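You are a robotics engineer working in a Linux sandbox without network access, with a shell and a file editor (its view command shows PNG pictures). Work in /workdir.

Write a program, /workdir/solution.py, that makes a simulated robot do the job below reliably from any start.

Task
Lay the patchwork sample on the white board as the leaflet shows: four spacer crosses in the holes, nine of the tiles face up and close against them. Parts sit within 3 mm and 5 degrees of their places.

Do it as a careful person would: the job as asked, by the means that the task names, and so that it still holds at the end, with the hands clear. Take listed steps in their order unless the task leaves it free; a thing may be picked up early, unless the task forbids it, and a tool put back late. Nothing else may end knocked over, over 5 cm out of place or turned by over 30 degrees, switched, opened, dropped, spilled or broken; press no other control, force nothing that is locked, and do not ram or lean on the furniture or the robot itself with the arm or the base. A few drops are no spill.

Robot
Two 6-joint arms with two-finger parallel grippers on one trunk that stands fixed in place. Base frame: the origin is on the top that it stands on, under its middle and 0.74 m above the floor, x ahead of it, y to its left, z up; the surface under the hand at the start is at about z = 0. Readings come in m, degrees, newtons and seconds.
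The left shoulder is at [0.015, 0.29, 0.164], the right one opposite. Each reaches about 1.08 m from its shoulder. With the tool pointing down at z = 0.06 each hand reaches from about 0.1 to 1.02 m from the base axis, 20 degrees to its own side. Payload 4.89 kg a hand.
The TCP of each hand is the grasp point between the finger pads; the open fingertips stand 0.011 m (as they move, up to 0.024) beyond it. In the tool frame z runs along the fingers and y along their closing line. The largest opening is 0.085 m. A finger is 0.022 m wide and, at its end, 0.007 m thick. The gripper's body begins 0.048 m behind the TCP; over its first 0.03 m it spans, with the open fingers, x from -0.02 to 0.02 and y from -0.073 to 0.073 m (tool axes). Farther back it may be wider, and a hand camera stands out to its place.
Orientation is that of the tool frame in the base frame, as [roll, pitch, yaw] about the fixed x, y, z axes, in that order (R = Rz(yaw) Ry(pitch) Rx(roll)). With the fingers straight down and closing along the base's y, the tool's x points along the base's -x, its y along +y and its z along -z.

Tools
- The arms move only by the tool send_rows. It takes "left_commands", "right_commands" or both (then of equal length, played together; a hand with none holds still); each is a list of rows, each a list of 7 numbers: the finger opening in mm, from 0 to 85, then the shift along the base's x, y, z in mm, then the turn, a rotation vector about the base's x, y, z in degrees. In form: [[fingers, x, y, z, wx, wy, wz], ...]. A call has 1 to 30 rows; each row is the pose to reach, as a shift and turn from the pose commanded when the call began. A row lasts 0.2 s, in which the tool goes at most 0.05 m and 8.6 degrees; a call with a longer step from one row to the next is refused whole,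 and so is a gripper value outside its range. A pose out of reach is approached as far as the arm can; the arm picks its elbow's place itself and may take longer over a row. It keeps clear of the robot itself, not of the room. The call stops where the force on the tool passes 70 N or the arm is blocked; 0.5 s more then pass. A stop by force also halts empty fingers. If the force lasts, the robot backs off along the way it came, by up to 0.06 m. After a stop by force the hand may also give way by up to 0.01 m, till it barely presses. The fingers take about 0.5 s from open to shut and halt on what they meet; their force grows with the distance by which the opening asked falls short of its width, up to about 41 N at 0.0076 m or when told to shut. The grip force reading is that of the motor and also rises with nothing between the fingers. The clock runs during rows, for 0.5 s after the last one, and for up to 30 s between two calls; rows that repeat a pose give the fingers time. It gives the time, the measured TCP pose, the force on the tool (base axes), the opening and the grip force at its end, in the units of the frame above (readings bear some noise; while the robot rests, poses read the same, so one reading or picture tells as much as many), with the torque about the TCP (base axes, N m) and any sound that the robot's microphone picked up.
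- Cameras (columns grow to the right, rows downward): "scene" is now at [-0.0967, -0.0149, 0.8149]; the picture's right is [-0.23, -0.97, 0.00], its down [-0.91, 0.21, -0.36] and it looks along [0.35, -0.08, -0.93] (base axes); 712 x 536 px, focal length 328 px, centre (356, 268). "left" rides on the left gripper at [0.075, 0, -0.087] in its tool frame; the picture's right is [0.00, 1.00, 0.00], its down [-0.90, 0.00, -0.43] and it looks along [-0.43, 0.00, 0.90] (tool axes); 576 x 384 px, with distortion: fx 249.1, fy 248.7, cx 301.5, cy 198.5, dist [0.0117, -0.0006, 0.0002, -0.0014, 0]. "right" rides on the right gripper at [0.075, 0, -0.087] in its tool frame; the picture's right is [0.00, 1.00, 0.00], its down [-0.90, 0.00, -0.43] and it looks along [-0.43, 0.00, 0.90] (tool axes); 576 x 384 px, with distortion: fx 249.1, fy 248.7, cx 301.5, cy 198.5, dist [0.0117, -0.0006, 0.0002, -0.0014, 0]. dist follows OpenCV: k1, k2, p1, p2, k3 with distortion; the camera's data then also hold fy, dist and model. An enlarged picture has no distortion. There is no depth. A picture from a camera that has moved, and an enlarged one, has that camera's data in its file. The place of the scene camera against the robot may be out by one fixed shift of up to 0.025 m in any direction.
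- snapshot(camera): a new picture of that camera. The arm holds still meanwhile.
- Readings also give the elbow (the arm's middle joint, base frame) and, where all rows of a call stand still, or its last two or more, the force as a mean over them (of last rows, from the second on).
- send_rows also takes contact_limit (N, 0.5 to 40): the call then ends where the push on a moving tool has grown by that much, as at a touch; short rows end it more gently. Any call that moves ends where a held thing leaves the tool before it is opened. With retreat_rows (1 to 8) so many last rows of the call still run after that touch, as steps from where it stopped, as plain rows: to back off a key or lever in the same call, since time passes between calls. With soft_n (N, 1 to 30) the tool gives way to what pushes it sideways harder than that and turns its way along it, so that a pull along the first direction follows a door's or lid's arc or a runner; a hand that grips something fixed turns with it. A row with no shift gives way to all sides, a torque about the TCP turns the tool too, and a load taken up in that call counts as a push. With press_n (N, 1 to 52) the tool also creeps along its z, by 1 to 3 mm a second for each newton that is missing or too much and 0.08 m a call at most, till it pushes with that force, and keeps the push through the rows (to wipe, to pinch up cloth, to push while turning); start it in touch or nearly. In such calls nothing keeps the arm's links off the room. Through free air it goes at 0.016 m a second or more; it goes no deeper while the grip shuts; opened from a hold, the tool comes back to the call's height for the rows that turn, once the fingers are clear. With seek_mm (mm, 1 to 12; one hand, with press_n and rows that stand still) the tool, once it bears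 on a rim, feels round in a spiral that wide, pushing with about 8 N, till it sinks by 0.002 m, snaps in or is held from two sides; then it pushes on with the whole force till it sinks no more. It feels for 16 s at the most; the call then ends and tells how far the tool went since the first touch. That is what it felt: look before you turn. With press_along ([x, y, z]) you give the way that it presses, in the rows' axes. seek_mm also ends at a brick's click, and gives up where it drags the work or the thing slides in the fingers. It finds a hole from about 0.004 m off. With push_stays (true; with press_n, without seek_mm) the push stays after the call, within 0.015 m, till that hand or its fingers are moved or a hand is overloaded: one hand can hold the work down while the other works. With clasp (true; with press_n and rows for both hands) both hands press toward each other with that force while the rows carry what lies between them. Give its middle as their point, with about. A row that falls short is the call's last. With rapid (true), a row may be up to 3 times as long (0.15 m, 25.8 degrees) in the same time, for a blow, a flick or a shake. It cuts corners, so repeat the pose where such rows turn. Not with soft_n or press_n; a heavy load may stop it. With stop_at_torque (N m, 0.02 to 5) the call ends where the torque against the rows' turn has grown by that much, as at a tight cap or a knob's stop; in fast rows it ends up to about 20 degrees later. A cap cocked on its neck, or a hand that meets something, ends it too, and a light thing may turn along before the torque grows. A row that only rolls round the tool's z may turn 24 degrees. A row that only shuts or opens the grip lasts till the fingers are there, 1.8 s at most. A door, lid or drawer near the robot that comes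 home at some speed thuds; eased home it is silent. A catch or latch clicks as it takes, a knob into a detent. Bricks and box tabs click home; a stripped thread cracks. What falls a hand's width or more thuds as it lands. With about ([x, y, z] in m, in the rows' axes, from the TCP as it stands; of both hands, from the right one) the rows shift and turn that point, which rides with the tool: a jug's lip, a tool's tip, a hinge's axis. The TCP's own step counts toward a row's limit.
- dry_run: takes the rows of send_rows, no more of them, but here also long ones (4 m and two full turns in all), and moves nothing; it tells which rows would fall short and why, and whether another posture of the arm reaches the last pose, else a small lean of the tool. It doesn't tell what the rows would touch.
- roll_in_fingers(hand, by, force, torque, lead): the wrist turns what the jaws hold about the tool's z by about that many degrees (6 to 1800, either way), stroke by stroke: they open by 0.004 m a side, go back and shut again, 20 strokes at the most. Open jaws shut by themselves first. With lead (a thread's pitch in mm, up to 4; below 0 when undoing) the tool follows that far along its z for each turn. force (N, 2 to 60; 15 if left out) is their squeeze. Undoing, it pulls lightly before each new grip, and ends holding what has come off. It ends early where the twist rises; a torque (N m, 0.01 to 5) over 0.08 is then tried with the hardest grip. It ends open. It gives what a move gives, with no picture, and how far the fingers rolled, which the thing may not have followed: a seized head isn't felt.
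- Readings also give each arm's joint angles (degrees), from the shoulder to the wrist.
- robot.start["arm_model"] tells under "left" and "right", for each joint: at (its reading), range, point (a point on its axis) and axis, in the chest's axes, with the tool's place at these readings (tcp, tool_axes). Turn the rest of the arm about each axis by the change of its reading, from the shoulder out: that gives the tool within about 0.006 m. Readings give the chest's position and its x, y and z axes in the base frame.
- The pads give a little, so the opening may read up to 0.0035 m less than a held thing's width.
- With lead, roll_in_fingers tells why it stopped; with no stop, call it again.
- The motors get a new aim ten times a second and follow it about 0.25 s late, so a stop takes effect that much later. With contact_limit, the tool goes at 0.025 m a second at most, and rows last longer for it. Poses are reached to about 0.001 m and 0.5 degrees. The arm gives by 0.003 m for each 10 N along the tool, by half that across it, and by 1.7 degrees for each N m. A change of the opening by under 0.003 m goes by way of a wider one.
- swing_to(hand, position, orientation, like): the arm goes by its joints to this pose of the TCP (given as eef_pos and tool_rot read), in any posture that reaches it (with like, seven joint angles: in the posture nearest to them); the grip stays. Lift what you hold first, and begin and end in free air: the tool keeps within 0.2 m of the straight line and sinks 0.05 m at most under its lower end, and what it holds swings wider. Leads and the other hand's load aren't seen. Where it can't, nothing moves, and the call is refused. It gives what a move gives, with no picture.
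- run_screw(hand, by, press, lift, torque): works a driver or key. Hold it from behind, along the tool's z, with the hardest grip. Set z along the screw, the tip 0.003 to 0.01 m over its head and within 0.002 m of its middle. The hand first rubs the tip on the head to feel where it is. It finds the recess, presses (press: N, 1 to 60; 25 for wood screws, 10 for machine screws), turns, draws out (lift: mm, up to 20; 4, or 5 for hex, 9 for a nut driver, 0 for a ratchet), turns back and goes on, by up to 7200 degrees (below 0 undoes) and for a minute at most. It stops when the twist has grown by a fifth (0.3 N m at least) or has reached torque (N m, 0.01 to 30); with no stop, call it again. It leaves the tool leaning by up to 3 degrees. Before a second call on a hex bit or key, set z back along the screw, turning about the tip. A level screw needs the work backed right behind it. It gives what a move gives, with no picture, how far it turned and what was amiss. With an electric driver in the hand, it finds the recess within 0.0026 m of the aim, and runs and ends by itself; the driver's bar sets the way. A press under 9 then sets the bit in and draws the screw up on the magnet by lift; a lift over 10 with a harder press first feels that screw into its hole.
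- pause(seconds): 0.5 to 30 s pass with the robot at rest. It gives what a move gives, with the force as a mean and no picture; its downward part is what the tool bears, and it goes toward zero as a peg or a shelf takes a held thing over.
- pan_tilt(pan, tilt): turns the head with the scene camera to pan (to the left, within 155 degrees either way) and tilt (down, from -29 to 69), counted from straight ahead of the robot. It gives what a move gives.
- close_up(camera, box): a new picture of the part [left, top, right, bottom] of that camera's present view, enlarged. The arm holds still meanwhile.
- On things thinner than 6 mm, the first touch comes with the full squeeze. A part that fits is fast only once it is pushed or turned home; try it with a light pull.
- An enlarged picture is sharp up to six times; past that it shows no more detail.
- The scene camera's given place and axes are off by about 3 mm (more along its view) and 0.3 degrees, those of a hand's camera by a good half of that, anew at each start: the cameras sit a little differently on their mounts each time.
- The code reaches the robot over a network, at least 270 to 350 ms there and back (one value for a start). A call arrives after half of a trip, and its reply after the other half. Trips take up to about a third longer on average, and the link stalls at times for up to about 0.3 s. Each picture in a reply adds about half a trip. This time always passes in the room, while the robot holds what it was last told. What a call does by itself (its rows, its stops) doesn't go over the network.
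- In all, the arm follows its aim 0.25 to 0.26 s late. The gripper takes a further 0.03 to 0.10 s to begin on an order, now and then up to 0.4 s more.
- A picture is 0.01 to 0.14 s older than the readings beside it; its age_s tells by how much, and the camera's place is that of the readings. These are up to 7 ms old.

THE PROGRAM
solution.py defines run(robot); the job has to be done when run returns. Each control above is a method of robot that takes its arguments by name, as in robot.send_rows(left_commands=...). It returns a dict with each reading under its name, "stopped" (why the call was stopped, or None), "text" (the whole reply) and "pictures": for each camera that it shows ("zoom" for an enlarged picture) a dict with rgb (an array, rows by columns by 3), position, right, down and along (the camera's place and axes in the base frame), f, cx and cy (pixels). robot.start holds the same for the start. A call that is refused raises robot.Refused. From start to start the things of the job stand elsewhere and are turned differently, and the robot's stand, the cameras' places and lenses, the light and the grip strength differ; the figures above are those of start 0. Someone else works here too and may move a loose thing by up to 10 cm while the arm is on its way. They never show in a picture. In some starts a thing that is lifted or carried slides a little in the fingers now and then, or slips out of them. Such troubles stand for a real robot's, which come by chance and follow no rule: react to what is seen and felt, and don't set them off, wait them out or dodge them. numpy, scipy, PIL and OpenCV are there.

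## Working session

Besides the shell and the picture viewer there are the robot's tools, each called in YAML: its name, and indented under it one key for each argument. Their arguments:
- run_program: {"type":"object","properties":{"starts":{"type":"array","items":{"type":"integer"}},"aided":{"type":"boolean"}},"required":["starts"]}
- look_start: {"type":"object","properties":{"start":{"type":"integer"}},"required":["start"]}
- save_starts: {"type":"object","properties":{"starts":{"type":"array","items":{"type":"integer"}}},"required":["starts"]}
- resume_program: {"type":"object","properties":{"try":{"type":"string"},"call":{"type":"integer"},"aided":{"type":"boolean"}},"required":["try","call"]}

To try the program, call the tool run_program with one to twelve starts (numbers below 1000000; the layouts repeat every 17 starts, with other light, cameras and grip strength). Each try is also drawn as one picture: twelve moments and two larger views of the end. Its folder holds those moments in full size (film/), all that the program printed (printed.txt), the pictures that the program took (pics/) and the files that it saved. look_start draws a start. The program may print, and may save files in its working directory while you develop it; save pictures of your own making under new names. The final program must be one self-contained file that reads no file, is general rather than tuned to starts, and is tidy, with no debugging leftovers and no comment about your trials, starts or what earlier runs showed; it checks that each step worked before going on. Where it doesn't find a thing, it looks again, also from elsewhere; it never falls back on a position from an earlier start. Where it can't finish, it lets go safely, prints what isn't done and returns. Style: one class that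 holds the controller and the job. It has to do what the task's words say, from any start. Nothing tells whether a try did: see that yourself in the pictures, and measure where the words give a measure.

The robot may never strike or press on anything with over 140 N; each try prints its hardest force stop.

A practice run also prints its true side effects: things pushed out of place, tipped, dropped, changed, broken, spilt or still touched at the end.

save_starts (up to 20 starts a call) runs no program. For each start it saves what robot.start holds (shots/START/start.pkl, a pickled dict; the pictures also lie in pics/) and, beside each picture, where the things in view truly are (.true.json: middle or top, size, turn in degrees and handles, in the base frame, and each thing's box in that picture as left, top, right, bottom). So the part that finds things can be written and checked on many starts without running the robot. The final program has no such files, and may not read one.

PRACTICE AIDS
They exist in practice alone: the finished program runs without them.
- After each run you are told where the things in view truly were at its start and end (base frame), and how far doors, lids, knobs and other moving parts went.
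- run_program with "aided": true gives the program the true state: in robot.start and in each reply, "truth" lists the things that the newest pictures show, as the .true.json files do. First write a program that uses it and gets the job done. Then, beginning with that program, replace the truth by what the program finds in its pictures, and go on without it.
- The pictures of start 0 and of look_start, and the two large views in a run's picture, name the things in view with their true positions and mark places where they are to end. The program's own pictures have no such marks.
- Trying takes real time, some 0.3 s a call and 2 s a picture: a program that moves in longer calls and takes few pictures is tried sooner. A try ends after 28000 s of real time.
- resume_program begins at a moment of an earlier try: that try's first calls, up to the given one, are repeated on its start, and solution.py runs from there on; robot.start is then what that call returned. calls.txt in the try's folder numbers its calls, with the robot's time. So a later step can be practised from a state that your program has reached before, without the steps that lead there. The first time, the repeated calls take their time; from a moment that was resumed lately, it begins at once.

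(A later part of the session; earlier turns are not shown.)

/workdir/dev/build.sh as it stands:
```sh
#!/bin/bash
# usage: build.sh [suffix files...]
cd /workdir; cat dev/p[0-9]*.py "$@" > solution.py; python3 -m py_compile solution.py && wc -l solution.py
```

```bash
cd /workdir; cat dev/p5_job.py; cat dev/x_log.py dev/x_trace.py
```

```text
    # ------------------------------------------------------------ planning

    def obstacles(self, part):
        """Points on everything that stands on the table, but this part."""
        unknown = cv2.morphologyEx(np.uint8(~self.bare), cv2.MORPH_OPEN, np.ones((3, 3))) > 0
        points = [TABLE[unknown] + UP * BOARD_Z, carried(self.board, lattice(BOARD_HALF, BOARD_HALF, 0.003))]
        points += [carried(other.pose, other.points) for other in (*self.tiles.values(), *self.crosses)
                   if other is not part]
        return np.vstack([some.reshape(-1, 3) for some in points])

    def effort(self, hand, tools, support, park):
        """What it costs an arm to come down to each of these poses; infinite where it has no room."""
        shoulder = self.shoulder[hand]
        joints = joints_for(shoulder, tools)
        above = joints_for(shoulder, np.array([lifted(tool, support) for tool in tools]))
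        room = np.minimum(self.room(hand, joints, park), self.room(hand, above, park))
        cost = (np.interp(room, [-0.008, 0, 0.015], [12, 3, 0]) + 2 * np.linalg.norm(tools[:, :3, 3] - shoulder, axis=1)
                + 0.1 * np.abs(joints[:, 5] - self.joints(hand)[5]) + 0.7 * (self.tool(hand)[2, 3] > 0.45))
        for tried_hand, tried in self.tried:
            cost += 3 * (tried_hand == hand) * (np.abs((tools - tried) * (1, 1, 1, 10)).max((1, 2)) < 0.2)
        return np.where(room > -0.008, cost, np.inf)

    def picks(self, part, pose):
        """The ways to take a part that lies at this pose, the easiest first."""
        obstacles, support = self.obstacles(part), underside(part, pose)
        tools, costs = map(np.array, zip(*part.grasps(pose)))
        arms = list(itertools.product(HANDS, PARKS))
        efforts = np.array([self.effort(hand, tools, support, park) + 2 * (park is not REST) for hand, park in arms])
        ways = []
        for tool, effort in zip(tools, (efforts + costs).T):
            if np.isinf(effort.min()):
                continue
            free = np.array([clearance(tool, opening, obstacles, support) for opening in part.openings])
            tight = np.maximum(0.003 - free, 0) * 1000 + (0, 1) + 20 * (free < 0.0005)
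            for hand in HANDS:
                best = min((k for k, arm in enumerate(arms) if arm[0] == hand), key=effort.__getitem__)
                ways.append(SimpleNamespace(hand=hand, park=arms[best][1], tool=tool, free=free[tight.argmin()],
                                            opening=part.openings[tight.argmin()], cost=effort[best] + tight.min()))
        return sorted((way for way in ways if np.isfinite(way.cost)), key=lambda way: way.cost)

    def puts(self, part, hand, grip, goals, park):
        """The goals at which this hand can put a part down and let go of it, the easiest first."""
        obstacles, tools = self.obstacles(part), np.array(goals) @ grip
        efforts = self.effort(hand, tools, BOARD_Z, park)
        for k in np.argsort(efforts):
            if np.isfinite(efforts[k]) and clearance(tools[k], part.openings[-1], obstacles, BOARD_Z) > 0.001:
                yield goals[k]

    def direct_way(self, part, pose, ways):
        """The first of these ways to take a part from which it can be put in its place."""
        for way in ways:
            for goal in self.puts(part, way.hand, np.linalg.inv(pose) @ way.tool, self.homes(part), way.park):
                return SimpleNamespace(**vars(way), goal=goal)
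        return None

    def plan(self, part):
        """A way to the part's place or, where that is much easier, to a stop at which it is taken anew."""
        ways = self.picks(part, part.pose)
        best = self.direct_way(part, part.pose, ways)
        least = best.cost if best else np.inf
        for way in ways[:3]:
            stops = self.puts(part, way.hand, np.linalg.inv(part.pose) @ way.tool, self.stops(part), way.park)
            for stop in itertools.islice(stops, 12):
                if least < way.cost + 10:
                    break
                onward = self.direct_way(part, stop, self.picks(part, stop))
                if onward and way.cost + onward.cost + 6 < least:
                    best, least = SimpleNamespace(**vars(way), goal=stop), way.cost + onward.cost + 6
        if not best:
            raise Trouble(f"no hand gets at the {part.name}")
        return best

    def homes(self, part):
        """The poses to which a part is brought. A corner tile stays out by a finger's thickness."""
        if part.slot is None:
            return [pose for corner in self.empty_holes()[:1]
                    for pose in quarter_turns(moved(hole_pose(self.board, corner), -UP * PEG))]
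        outs = [(0.016, 0.001), (0.001, 0.016)] if part.slot in CORNERS else [(0.0003, 0.0003)]
        return [pose for out in outs for pose in
                self.alike(part.slot, slot_pose(self.board, part.slot) @ frame((*np.multiply(out, part.slot), 0)))]

    def stops(self, part):
        """Free poses near the corners of the board, where a part can be put down and taken anew."""
        if part.slot is None:
            middle = carried(part.pose, CROSS_MIDDLE)
            rest, turns = moved(part.pose, (-middle[0], -middle[1], -underside(part, part.pose))), 12
        else:
            rest, turns = frame(UP * TILE_THICK), 4
        obstacles = self.obstacles(part)
        high = carried(np.linalg.inv(self.board), obstacles[obstacles[:, 2] > BOARD_Z + 0.003])
        return [self.board @ frame((*spot, 0)) @ spun(2 * np.pi * k / turns) @ rest
                for spot in np.multiply(CORNERS, 0.072) if not (np.abs(high[:, :2] - spot).max(1) < 0.03).any()
                for k in range(turns)]

    # ------------------------------------------------------------ handling

    def check_hold(self):
        gap, part = self.gap(self.held.hand), self.held.part
        if not part.widths[0] < gap < part.widths[1]:
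            raise Trouble(f"the fingers are {gap * 1000:.0f} mm apart and do not hold the {part.name}")

    def descend(self, hand, tool):
        if not (self.line(hand, raised(tool, self.aim[hand][2, 3])) and self.line(hand, tool, 0.005, contact_limit=5)):
            raise Trouble(f"the {hand} hand was stopped on its way down: {self.state['stopped'] or 'it fell short'}")

    def rise(self, hand, support, aside=np.zeros(3)):
        """Goes up from the support to the height for carrying, at first aslant if it has to step aside."""
        top = moved(lifted(self.aim[hand], support), aside)
        knee = [moved(self.aim[hand], aside + UP * np.linalg.norm(aside))] if aside.any() else []
        if not all(self.line(hand, pose, 0.012) for pose in knee + [top]):
            raise Trouble(f"the {hand} hand was stopped on its way up: {self.state['stopped'] or 'it fell short'}")

    def sidestep(self, part):
        """The level shift with which a part rises past the mast and the feet of the arms."""
        aside, points = np.zeros(3), carried(part.pose, part.points)[:, :2]
        for post, radius in [(np.zeros(2), 0.085)] + [(shoulder[:2], 0.108) for shoulder in self.shoulder.values()]:
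            away = points.mean(0) - post
            aside[:2] += away / np.linalg.norm(away) * max(radius - np.linalg.norm(points - post, axis=1).min(), 0)
        return aside

    def approach(self, part):
        """Brings a hand over a part and measures it; gives the way to take it, or None if it may stay."""
        for _ in range(4):
            way, before = self.plan(part), part.pose
            self.trying = [(way.hand, tool) for tool in (way.tool, way.goal @ np.linalg.inv(before) @ way.tool)]
            self.make_way(way.hand, way.park)
            self.set_opening(way.hand, way.opening)
            self.travel(way.hand, lifted(way.tool, underside(part, before)))
            self.see(way.hand, part)
            if self.nearly_home(part):
                return None
            if distance(before, part.pose) < 0.004 and angle(before, part.pose) < 5 * DEG and way.free > 0.0005:
                way.tool = part.pose @ np.linalg.inv(before) @ way.tool
                return way
        raise Trouble(f"there is no room for the fingers at the {part.name}")

    def bring(self, part):
        """Takes a part, carries it to the planned goal and looks how it came to lie."""
        way = self.approach(part)
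        if way is None:
            return
        hand, aside = way.hand, self.sidestep(part)
        self.descend(hand, way.tool)
        self.settle(hand, way.tool)
        self.held = SimpleNamespace(hand=hand, part=part, grip=np.linalg.inv(part.pose) @ self.tool(hand))
        self.set_opening(hand, part.squeeze, rows=6)
        self.check_hold()
        self.held.grip = np.linalg.inv(part.pose) @ self.tool(hand)
        self.rise(hand, underside(part, part.pose), aside)
        part.pose = moved(part.pose, aside)
        self.put(way.goal)
        self.see(hand, part)

    def put(self, goal):
        """Carries the held part over its goal, measures it in the fingers, lowers it and lets go."""
        hand, part = self.held.hand, self.held.part
        support = underside(part, goal)
        first_touch = (BOARD_Z if part.slot is None else BOARD_Z - PEG + CROSS_TOP) - support
        self.see_held()
        for _ in range(3):
            for _ in range(3):
                self.travel(hand, lifted(goal @ self.held.grip, support), 0.025)
                if self.see_held():
                    break
            if clearance(goal @ self.held.grip, part.openings[-1], self.obstacles(part), BOARD_Z) < 0:
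                raise Trouble(f"the {part.name} has slid too far in the fingers")
            start = moved(goal, UP * (first_touch + 0.012)) @ self.held.grip
            self.descend(hand, start)
            self.settle(hand, start, 0.0015, 0.35 * DEG)
            if self.lower(goal, first_touch):
                self.set_opening(hand, part.openings[-1])
                self.held, part.pose = None, goal
                return self.rise(hand, support)
            self.line(hand, raised(self.aim[hand], lifted(goal @ self.held.grip, support)[2, 3]), 0.01)
        raise Trouble(f"the {part.name} does not go down into its place")

    def lower(self, goal, first_touch):
        """Creeps onto the vertical through the goal and down along it; tells whether the held part got home."""
        def to_go():
            return (goal - self.tool(hand) @ np.linalg.inv(self.held.grip))[:3, 3]

        def home(within):
            self.check_hold()
            return -to_go()[2] < within

        hand = self.held.hand
        for _ in range(8):
            if -to_go()[2] < first_touch + 0.003:
                break
            self.creep(hand, (*to_go()[:2], -0.003), 3, 2)
        for force in (3, 6):
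            for _ in range(10):
                if self.creep(hand, -UP, force, int(np.clip(-to_go()[2] * 1000, 3, 20))) < 0.001:
                    break
            if home(0.002):
                return True
        if self.held.part.slot is None and not home(0.004):
            self.creep(hand, -UP, 8, 4, seek_mm=4)
        return home(0.004)

    def push(self, part, axis):
        """Pushes a tile against the crosses along an axis of the board, with the edges of both fingers."""
        inward = -part.slot[axis] * self.board[:3, axis]
        misfit = self.misfit(part)
        run_up = 0.005 + 0.03 * misfit[3]
        start = raised(part.pose, BOARD_Z + 0.003 + fingertip(PUSH_GAP))[:3, 3]
        start = start - inward * (TILE / 2 + FINGER_HALF + run_up)
        tools = np.array([tool_down(start, np.arctan2(sign * inward[1], sign * inward[0])) for sign in (1, -1)])
        efforts = np.array([self.effort(hand, tools, BOARD_Z, REST) for hand in HANDS])
        which, turn = np.unravel_index(efforts.argmin(), efforts.shape)
        hand, tool = HANDS[which], tools[turn]
        if np.isinf(efforts.min()) or clearance(tool, PUSH_GAP, self.obstacles(part), BOARD_Z) < 0.001:
            raise Trouble(f"there is no room to push the {part.name}")
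        self.trying = [(hand, tool)]
        self.make_way(hand)
        self.set_opening(hand, PUSH_GAP)
        self.travel(hand, lifted(tool, BOARD_Z))
        self.descend(hand, tool)
        self.settle(hand, tool)
        end = moved(tool, inward * (run_up + misfit[axis]))
        self.line(hand, moved(end, -inward * 0.003), 0.002, contact_limit=4)
        for _ in range(6):
            left = (end - self.tool(hand))[:3, 3] @ inward
            if left < 0.0003 or (self.creep(hand, inward, 2, 3) < 0.0003 and left < 0.001):
                break
        self.line(hand, moved(self.aim[hand], -inward * 0.004))
        self.rise(hand, BOARD_Z)
        part.pose = moved(part.pose, inward * misfit[axis])
        self.set_opening(hand, part.openings[0])
        self.line(hand, moved(self.aim[hand], inward * (TILE / 2 + FINGER_HALF)))
        self.see(hand, part)

    def let_go(self):
        """Puts a held part back where it was taken and draws the hands up."""
        if self.held:
            hand, part = self.held.hand, self.held.part
            tool = part.pose @ self.held.grip
            if self.gap(hand) > 0.004 and distance(self.tool(hand), tool) > 0.003:
                with contextlib.suppress(Trouble, self.robot.Refused):
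                    above = lifted(tool, underside(part, part.pose))
                    self.line(hand, raised(self.aim[hand], max(self.aim[hand][2, 3], above[2, 3])), 0.012)
                    self.travel(hand, above, 0.025)
                    self.descend(hand, tool)
            self.set_opening(hand, max(part.openings[-1], min(self.gap(hand) + 0.008, WIDE)))
            self.held = None
        for hand in HANDS:
            if self.aim[hand][2, 3] < 0.11:
                self.line(hand, raised(self.aim[hand], 0.11), 0.012)

    # ------------------------------------------------------------ the steps

    def hole_of(self, cross):
        """The hole in which a cross sits squarely, or None."""
        for corner in CORNERS:
            seat = moved(hole_pose(self.board, corner), -UP * PEG)
            if distance(seat, cross.pose) < 0.002 and angle(nearest(quarter_turns(cross.pose), seat), seat) < 4 * DEG:
                return corner
        return None

    def empty_holes(self):
        filled = [self.hole_of(cross) for cross in self.crosses]
        return [corner for corner in CORNERS if corner not in filled]

    def misfit(self, tile):
        """A tile's offset from its slot along the board's axes, outward if it has an outer side; then its turn."""
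        slot = slot_pose(self.board, tile.slot)
        x, y, z = carried(np.linalg.inv(slot), tile.pose[:3, 3])
        offsets = [offset * side if side else abs(offset) for offset, side in zip((x, y, z), (*tile.slot, 0))]
        return np.array([*offsets, angle(nearest(self.alike(tile.slot, tile.pose), slot), slot)])

    def in_place(self, slot):
        if slot not in self.tiles:
            return False
        misfit = self.misfit(self.tiles[slot])
        return np.linalg.norm(misfit[:3]) < 0.002 and misfit[3] < 3 * DEG

    def nearly_home(self, part):
        """Whether a part is in its place, or lies so that pushing it inward takes it there."""
        if part.slot is None:
            return self.hole_of(part) is not None
        *offsets, height, turn = self.misfit(part)
        if part.slot == MIDDLE or height > 0.001 or turn > 12 * DEG:
            return self.in_place(part.slot)
        if part.slot in EDGES:
            return max(np.abs(offsets)) < 0.007
        return max(offsets) < 0.019 and min(offsets) > (-0.0015 if max(offsets) < 0.008 else -0.0002)

    def set_cross(self):
        def loose():
            return [cross for cross in self.crosses if not self.hole_of(cross)]

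        self.search(loose)
        if not loose():
            raise Trouble("no loose cross is seen")
        cross = min(loose(), key=lambda one: distance(one.pose, self.board) - 0.1 * (one.pose[2, 2] < 0.7))
        for _ in range(3):
            self.bring(cross)
            if self.nearly_home(cross):
                return
        raise Trouble("the cross does not sit squarely in its hole")

    def lay_tile(self, slot):
        self.search(lambda: slot in self.tiles)
        if slot not in self.tiles:
            raise Trouble(f"the {NAMES[slot]} tile is not seen")
        tile = self.tiles[slot]
        for _ in range(6):
            outward = self.misfit(tile)[:2] * np.abs(slot)
            if not self.nearly_home(tile):
                self.bring(tile)
            elif outward.max() > 0.001 or not self.in_place(slot):
                self.push(tile, np.argmax(outward + 0.01 * np.abs(slot)))
            else:
                break
        if not self.in_place(slot):
            raise Trouble(f"the {tile.name} does not lie in its place")

    def still_to_do(self):
        """The steps that are not done, in the leaflet's order."""
        steps = [(f"the {NAMES[corner]} cross", self.set_cross) for corner in self.empty_holes()]
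        return steps + [(f"the {NAMES[slot]} tile", functools.partial(self.lay_tile, slot))
                        for slot in SLOTS if not self.in_place(slot)]

    def prepare(self):
        for hand in HANDS:
            self.line(hand, raised(self.aim[hand], max(self.aim[hand][2, 3], 0.40)), 0.04)
        for hand in HANDS:
            self.park(hand, REST)
        self.read_signs()
        self.calibrate()

    def work(self):
        """Works through the steps; after any trouble, and at the end, it looks over the whole table again."""
        failures, ready = collections.Counter(), False
        for _ in range(30):
            step = "the preparation"
            try:
                if not ready:
                    self.prepare()
                    ready = True
                self.survey()
                if not self.still_to_do():
                    return
                while self.still_to_do():
                    step, action = self.still_to_do()[0]
                    action()
            except (Trouble, self.robot.Refused) as trouble:
                print(f"Trouble with {step}: {trouble}.")
                self.tried, self.trying = self.tried + self.trying, []
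                self.let_go()
                failures[step] += 1
                if failures[step] == 6:
                    break
        left = [step for step, _ in self.still_to_do()] if ready else ["the whole sample"]
        print("Not done:", ", ".join(left) or "the last check")


def run(robot):
    Patchwork(robot).work()


import pickle, time, traceback
np.set_printoptions(precision=4, suppress=True, linewidth=170)
LOG = []
_look = Patchwork.look
def look(self, camera, points):
    v = _look(self, camera, points)
    LOG.append(dict(camera=camera, rgb=v.rgb.astype(np.uint8), pose=v.pose.copy(), f=v.f, centre=v.centre, t=self.state['time_s'],
                    tool=self.tool(camera) if camera in HANDS else None, gap=self.gap(camera) if camera in HANDS else None,
                    by=[f.name for f in traceback.extract_stack()[-5:-1]]))
    return v
Patchwork.look = look
def dump(s, **more):
    keep = {k: v for k, v in vars(s).items() if k not in ('robot', 'state')}
    pickle.dump(dict(views=LOG, job=keep, **more), open('log.pkl', 'wb'))

def mm(v): return np.round(np.asarray(v)*1000,1).tolist()
def rv(a,b): return np.round(turn_between(a,b)/DEG,1).tolist()
def wrap(name, after):
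    f=getattr(Patchwork,name)
    def g(self,*a,**k):
        pre=SimpleNamespace(t=time.process_time(),poses=[x.pose.copy() for x in a if hasattr(x,'slot')])
        r=f(self,*a,**k); msg=after(self,r,pre,*a,**k)
        if msg: TR.append(f"{self.state['time_s']:6.1f} #{self.robot.n} {name} {msg}")
        return r
    setattr(Patchwork,name,g)
TR=[]
_print=print
def print(*a): TR.append('!! '+' '.join(map(str,a))); _print(*a)
def tilt(p): return round(np.arccos(np.clip(abs(p[2,2]),0,1))/DEG,1)
wrap('calibrate',lambda s,r,p: f"board {mm(s.board[:2,3])} {heading(s.board)/DEG:.2f} gains {[g.round(2).tolist() for g in s.gains.values()]}")
wrap('survey',lambda s,r,p: f"tiles {len(s.tiles)} crosses {[(mm(carried(c.pose,CROSS_MIDDLE)),tilt(c.pose)) for c in s.crosses]} misfits {[(k,mm(s.misfit(t)[:3]),round(s.misfit(t)[3]/DEG,1)) for k,t in s.tiles.items() if s.misfit(t)[:3].max()<.02]} cpu {time.process_time()-p.t:.1f}".replace('np.float64',''))
wrap('plan',lambda s,w,p,part: f"{part.name} at {mm(part.pose[:3,3])} {w.hand} park {w.park[0]/DEG:.0f} lean {tilt(w.tool)} open {w.opening} free {w.free*1000:.1f} cost {w.cost:.1f} goal {mm(carried(np.linalg.inv(s.board),w.goal[:3,3]))} cpu {time.process_time()-p.t:.1f}")
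wrap('see',lambda s,r,p,h,part: f"v{len(LOG)-1} {part.name} {mm(part.pose[:3,3])} tilt {tilt(part.pose)} change {mm((part.pose-p.poses[0])[:3,3])} {rv(p.poses[0],part.pose)}")
_sh=Patchwork.see_held
def see_held(s):
    g=s.held.grip; ok=_sh(s); r=s.held.grip; h=s.held.hand
    TR.append(f"{s.state['time_s']:6.1f} #{s.robot.n} held v{len(LOG)-1} {mm((np.linalg.inv(r)-np.linalg.inv(g))[:3,3])} {rv(np.linalg.inv(g),np.linalg.inv(r))} gap {s.gap(h)} F {s.state.get(h+'_mean force')}")
    LOG[-1]['grip']=g
    return ok
Patchwork.see_held=see_held
wrap('settle',lambda s,r,p,h,goal,*a: f"{mm((s.tool(h)-goal)[:3,3])} {rv(goal,s.tool(h))}")
wrap("creep",lambda s,r,p,h,d,f,n,**k: (f>3 or k) and f"F{f} n{n} {k or ''} went {r*1000:.1f} at {mm(s.tool(h)[:3,3])} force {s.state.get(h+'_mean force')} {s.state['stopped'] or ''}")
wrap('lower',lambda s,r,p,goal,ft: f"{r} off {mm((s.tool(s.held.hand)@np.linalg.inv(s.held.grip)-goal)[:3,3])} {rv(goal,s.tool(s.held.hand)@np.linalg.inv(s.held.grip))}")
wrap('push',lambda s,r,p,part,axis: f"{part.name} axis {axis} -> {mm(s.misfit(part)[:3])} {s.misfit(part)[3]/DEG:.1f}")
wrap('send',lambda s,r,p,h,poses,**k: None if r or 'press_n' in k else f"NOT REACHED {h} {k} {s.state['stopped']} off {mm((s.tool(h)-poses[-1])[:3,3])} {rv(poses[-1],s.tool(h))} force {s.state[h+'_wrist_force']}")
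class Counting:
    def __init__(s,r): s.r=r; s.n=0; s.start=r.start; s.Refused=r.Refused
    def __getattr__(s,k):
        def f(**a):
            s.n+=1; r=getattr(s.r,k)(**a)
            for l in r.get('text','').splitlines():
                if any(w in l.lower() for w in ('sound','thud','heard','click','crack')): TR.append(f'   #{s.n} TEXT {l}')
            return r
        return f
def run(robot):
    s=Patchwork(Counting(robot))
    try: s.work()
    except Exception: print(traceback.format_exc())
    open('trace.txt','w').write('\n'.join(TR)+'\n')
    for p in (*s.tiles.values(),*s.crosses): p.grasps=None
    s.held=None
    dump(s)
import copy
_survey=Patchwork.survey
def survey(s):
    _survey(s)
    if not FIRST:
        d=copy.deepcopy({k:v for k,v in vars(s).items() if k not in('robot','state')})
        for p in (*d['tiles'].values(),*d['crosses']): p.grasps=None
        FIRST.append(d); pickle.dump(d,open('first.pkl','wb'))
FIRST=[]; Patchwork.survey=survey
```

```bash
cd /workdir; cat dev/fake.py dev/off.py dev/ed.py; dev/build.sh dev/x_log.py dev/x_trace.py
```

```text
from off import *
import os
class Refused(Exception): pass
def board_of(s):
    f=f'/workdir/shots/{s}/board.npy'
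    if not os.path.exists(f):
        st=pickle.load(open(f'/workdir/shots/{s}/start.pkl','rb')); b=find_board(mkview(st['pictures']['scene']),(0.33,0),0.25)[0]
        np.save(f,b[:2,3])
    b=np.load(f); return round((b[0]-.02)/.05)*.05+.02, round(b[1]/.05)*.05
def state(s):
    fs=sorted(f for f in glob.glob('/workdir/runs/*/first.pkl') if int(f.split('start')[-1].split('/')[0])%17==s)
    st=pickle.load(open(f'/workdir/shots/{s}/start.pkl','rb'))
    if fs:
        p=Patchwork(SimpleNamespace(start=st)); d=pickle.load(open(fs[-1],'rb'))
        for k in ('board','signs','faces','bare'): setattr(p,k,d[k])
        p.tiles={k:new_tile(k,t.pose) for k,t in d['tiles'].items()}; p.crosses=[new_cross(c.pose) for c in d['crosses']]
        for h in HANDS: set_joints(p,h,REST)
        return p
    p=offline(s,False); p.board=frame((*board_of(s),BOARD_Z))
    p.bare&=~(np.abs(carried(np.linalg.inv(p.board),TABLE)[...,:2])<.105).all(2)
    for n,pos,yaw,tilt in truth(s):
        if n=='spacer cross':
            c=frame((*pos[:2],0))@spun(yaw*DEG)
            p.crosses.append(new_cross(c@LYING[0] if pos[2]<.012 else moved(c,UP*(pos[2]-.018))))
    return p
class Fake:
    Refused=Refused
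    def __init__(s,p): s.p=p; s.n=0; s.t=0; s.start=p.robot.start; s.least=1
    def send_rows(s,press_n=None,press_along=None,**k):
        p=s.p; h=[x for x in HANDS if x+'_commands' in k][0]; rows=np.array(k[h+'_commands']); s.n+=1; s.t+=len(rows)*.2+.9
        assert len(rows)<=30
        d=np.diff(np.vstack([np.zeros(6),rows[:,1:]]),axis=0); assert np.linalg.norm(d[:,:3],axis=1).max()<50,d
        R=Rotation.from_rotvec(np.vstack([np.zeros(3),rows[:,4:]])*DEG); assert (R[1:]*R[:-1].inv()).magnitude().max()<8.6*DEG
        aim=p.aim[h].copy()
        for r in rows:
            T=frame(rotvec=r[4:]*DEG)@aim; T[:3,3]=aim[:3,3]+r[1:4]/1000
            j=joints_for(p.shoulder[h],T[None]); rm=p.room(h,j)[0]
            if rm<-.012: print('   tight',h,T[:3,3],rm)
        if press_n:
            T=moved(T,np.array(press_along)*len(rows)*.0003*press_n)
            if p.held: T=moved(T,UP*max(0,(s.goal-T@np.linalg.inv(p.held.grip))[2,3]))
        set_joints(p,h,joints_for(p.shoulder[h],T[None])[0]); p.aim[h]=aim
        g=rows[-1,0]/1000
        if p.held and p.held.hand==h: g=max(g,np.mean(p.held.part.widths))
        return {h+'_finger_gap':g,'stopped':None}
def simulate(s,verbose=True):
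    p=state(s); r=p.robot=Fake(p); out=[]
    p.see=lambda h,part:None; p.see_held=lambda:True; p.search=lambda f:None
    put,plan=p.put,p.plan
    def put2(goal): r.goal=goal; put(goal)
    def plan2(part):
        t=time.time(); w=plan(part); relay=min(distance(w.goal,g) for g in p.homes(part))>.001
        if w.cost>3.5 or relay: out.append(f"{NAME.get(part.slot,'cross')[:5]}({part.pose[0,3]:.2f},{part.pose[1,3]:.2f}) {w.hand[0]} p{w.park[0]/DEG:.0f} l{np.arccos(min(1,-w.tool[2,2]))/DEG:.0f} f{w.free*1e3:.0f} c{w.cost:.0f}{' RELAY' if relay else ''} {time.time()-t:.0f}s")
        return w
    p.put,p.plan=put2,plan2
    for name,action in p.still_to_do():
        try: action()
        except Trouble as e:
            if 'seen' not in str(e): out.append(f'!!{name}: {e}')
            p.let_go()
    print(s,p.board[:2,3],r.n,round(r.t),out,flush=True)
if __name__=='__main__':
    for s in map(int,sys.argv[1:]): simulate(s)
from lib import *
import lib
FACES=load('/workdir/runs/011_start0/log.pkl')['job'].faces
def set_joints(p,hand,j):
    T=tool_poses(p.shoulder[hand],j[None])[0]
    p.state[hand+'_joint angles']=np.insert(j/DEG,2,0); p.state[hand+'_eef_pos']=T[:3,3]; p.state[hand+'_tool_rot']=Rotation.from_matrix(T[:3,:3]).as_euler('xyz',degrees=True); p.aim[hand]=T
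def offline(s,crosses_done=True):
    st=pickle.load(open(f'/workdir/shots/{s}/start.pkl','rb'))
    p=Patchwork(SimpleNamespace(start=st)); p.faces=FACES
    for h in HANDS: set_joints(p,h,REST)
    p.bare=np.ones(TABLE.shape[:2],bool); t=truth(s); sg={}
    def block(pos,yaw,a,b): p.bare&=~(np.abs(carried(np.linalg.inv(frame(pos)@spun(yaw*DEG)),TABLE)[...,:2])<(a,b)).all(2)
    for n,pos,yaw,tilt in t:
        if n.startswith('striped'): p.board=frame((pos[0]-.02,pos[1]-.18,BOARD_Z)); block(p.board[:3,3],0,.105,.105); block(p.board[:3,3],0,.012,.126)
        if n.startswith(('striped','cube')): block(pos,yaw,.026,.026)
        if 'stand' in n: block(pos,yaw,.09,.025)
        if n=='leaflet': sg[0]=(frame((*pos[:2],0.01))@spun((yaw+90)*DEG)@frame((-.085,0,0))@frame(rotvec=(0,-60*DEG,0)),LEAFLET)
        if 'card' in n: sg[1]=(frame((*pos[:2],0.01))@spun((yaw+90)*DEG)@frame((-.072,0,0))@frame(rotvec=(0,-60*DEG,0)),CARD)
        for k,nm in NAME.items():
            if n.startswith(nm): p.tiles[k]=new_tile(k,frame((*pos[:2],.01))@spun((yaw+90)*DEG))
    p.signs=[sg[0],sg[1]]
    if crosses_done: p.crosses=[new_cross(moved(hole_pose(p.board,c),-UP*PEG)) for c in CORNERS]
    return p
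def rooms(p,hand,joints,partner):
    trunk,forearm,wrist=arm_balls(p.shoulder[hand],joints,p.load(hand))
    moving=np.concatenate([trunk[:,6:],forearm,wrist],1)
    standing=np.concatenate(arm_balls(p.shoulder[partner_of(hand)],partner[None],hand_balls(WIDE)),1)
    return np.array([room_between(trunk,wrist),room_between(forearm,wrist[:,11:]),room_between(moving,MAST),room_between(moving,standing),np.minimum(joints-JOINT_LOW,JOINT_HIGH-joints).min(1)]).T
def sub(f,a,b):
    s=open(f).read(); assert s.count(a)==1,(f,a,s.count(a)); open(f,'w').write(s.replace(a,b))
def between(f,a,b,new):
    s=open(f).read(); i=s.index(a); j=s.index(b,i) if b else len(s); open(f,'w').write(s[:i]+new+s[j:])
H,A,V,M,K,J,T=['/workdir/dev/'+n+'.py' for n in 'p0_head p1_arm p2_vision p3_motion p4_look p5_job x_trace'.split()]
1433 solution.py
```

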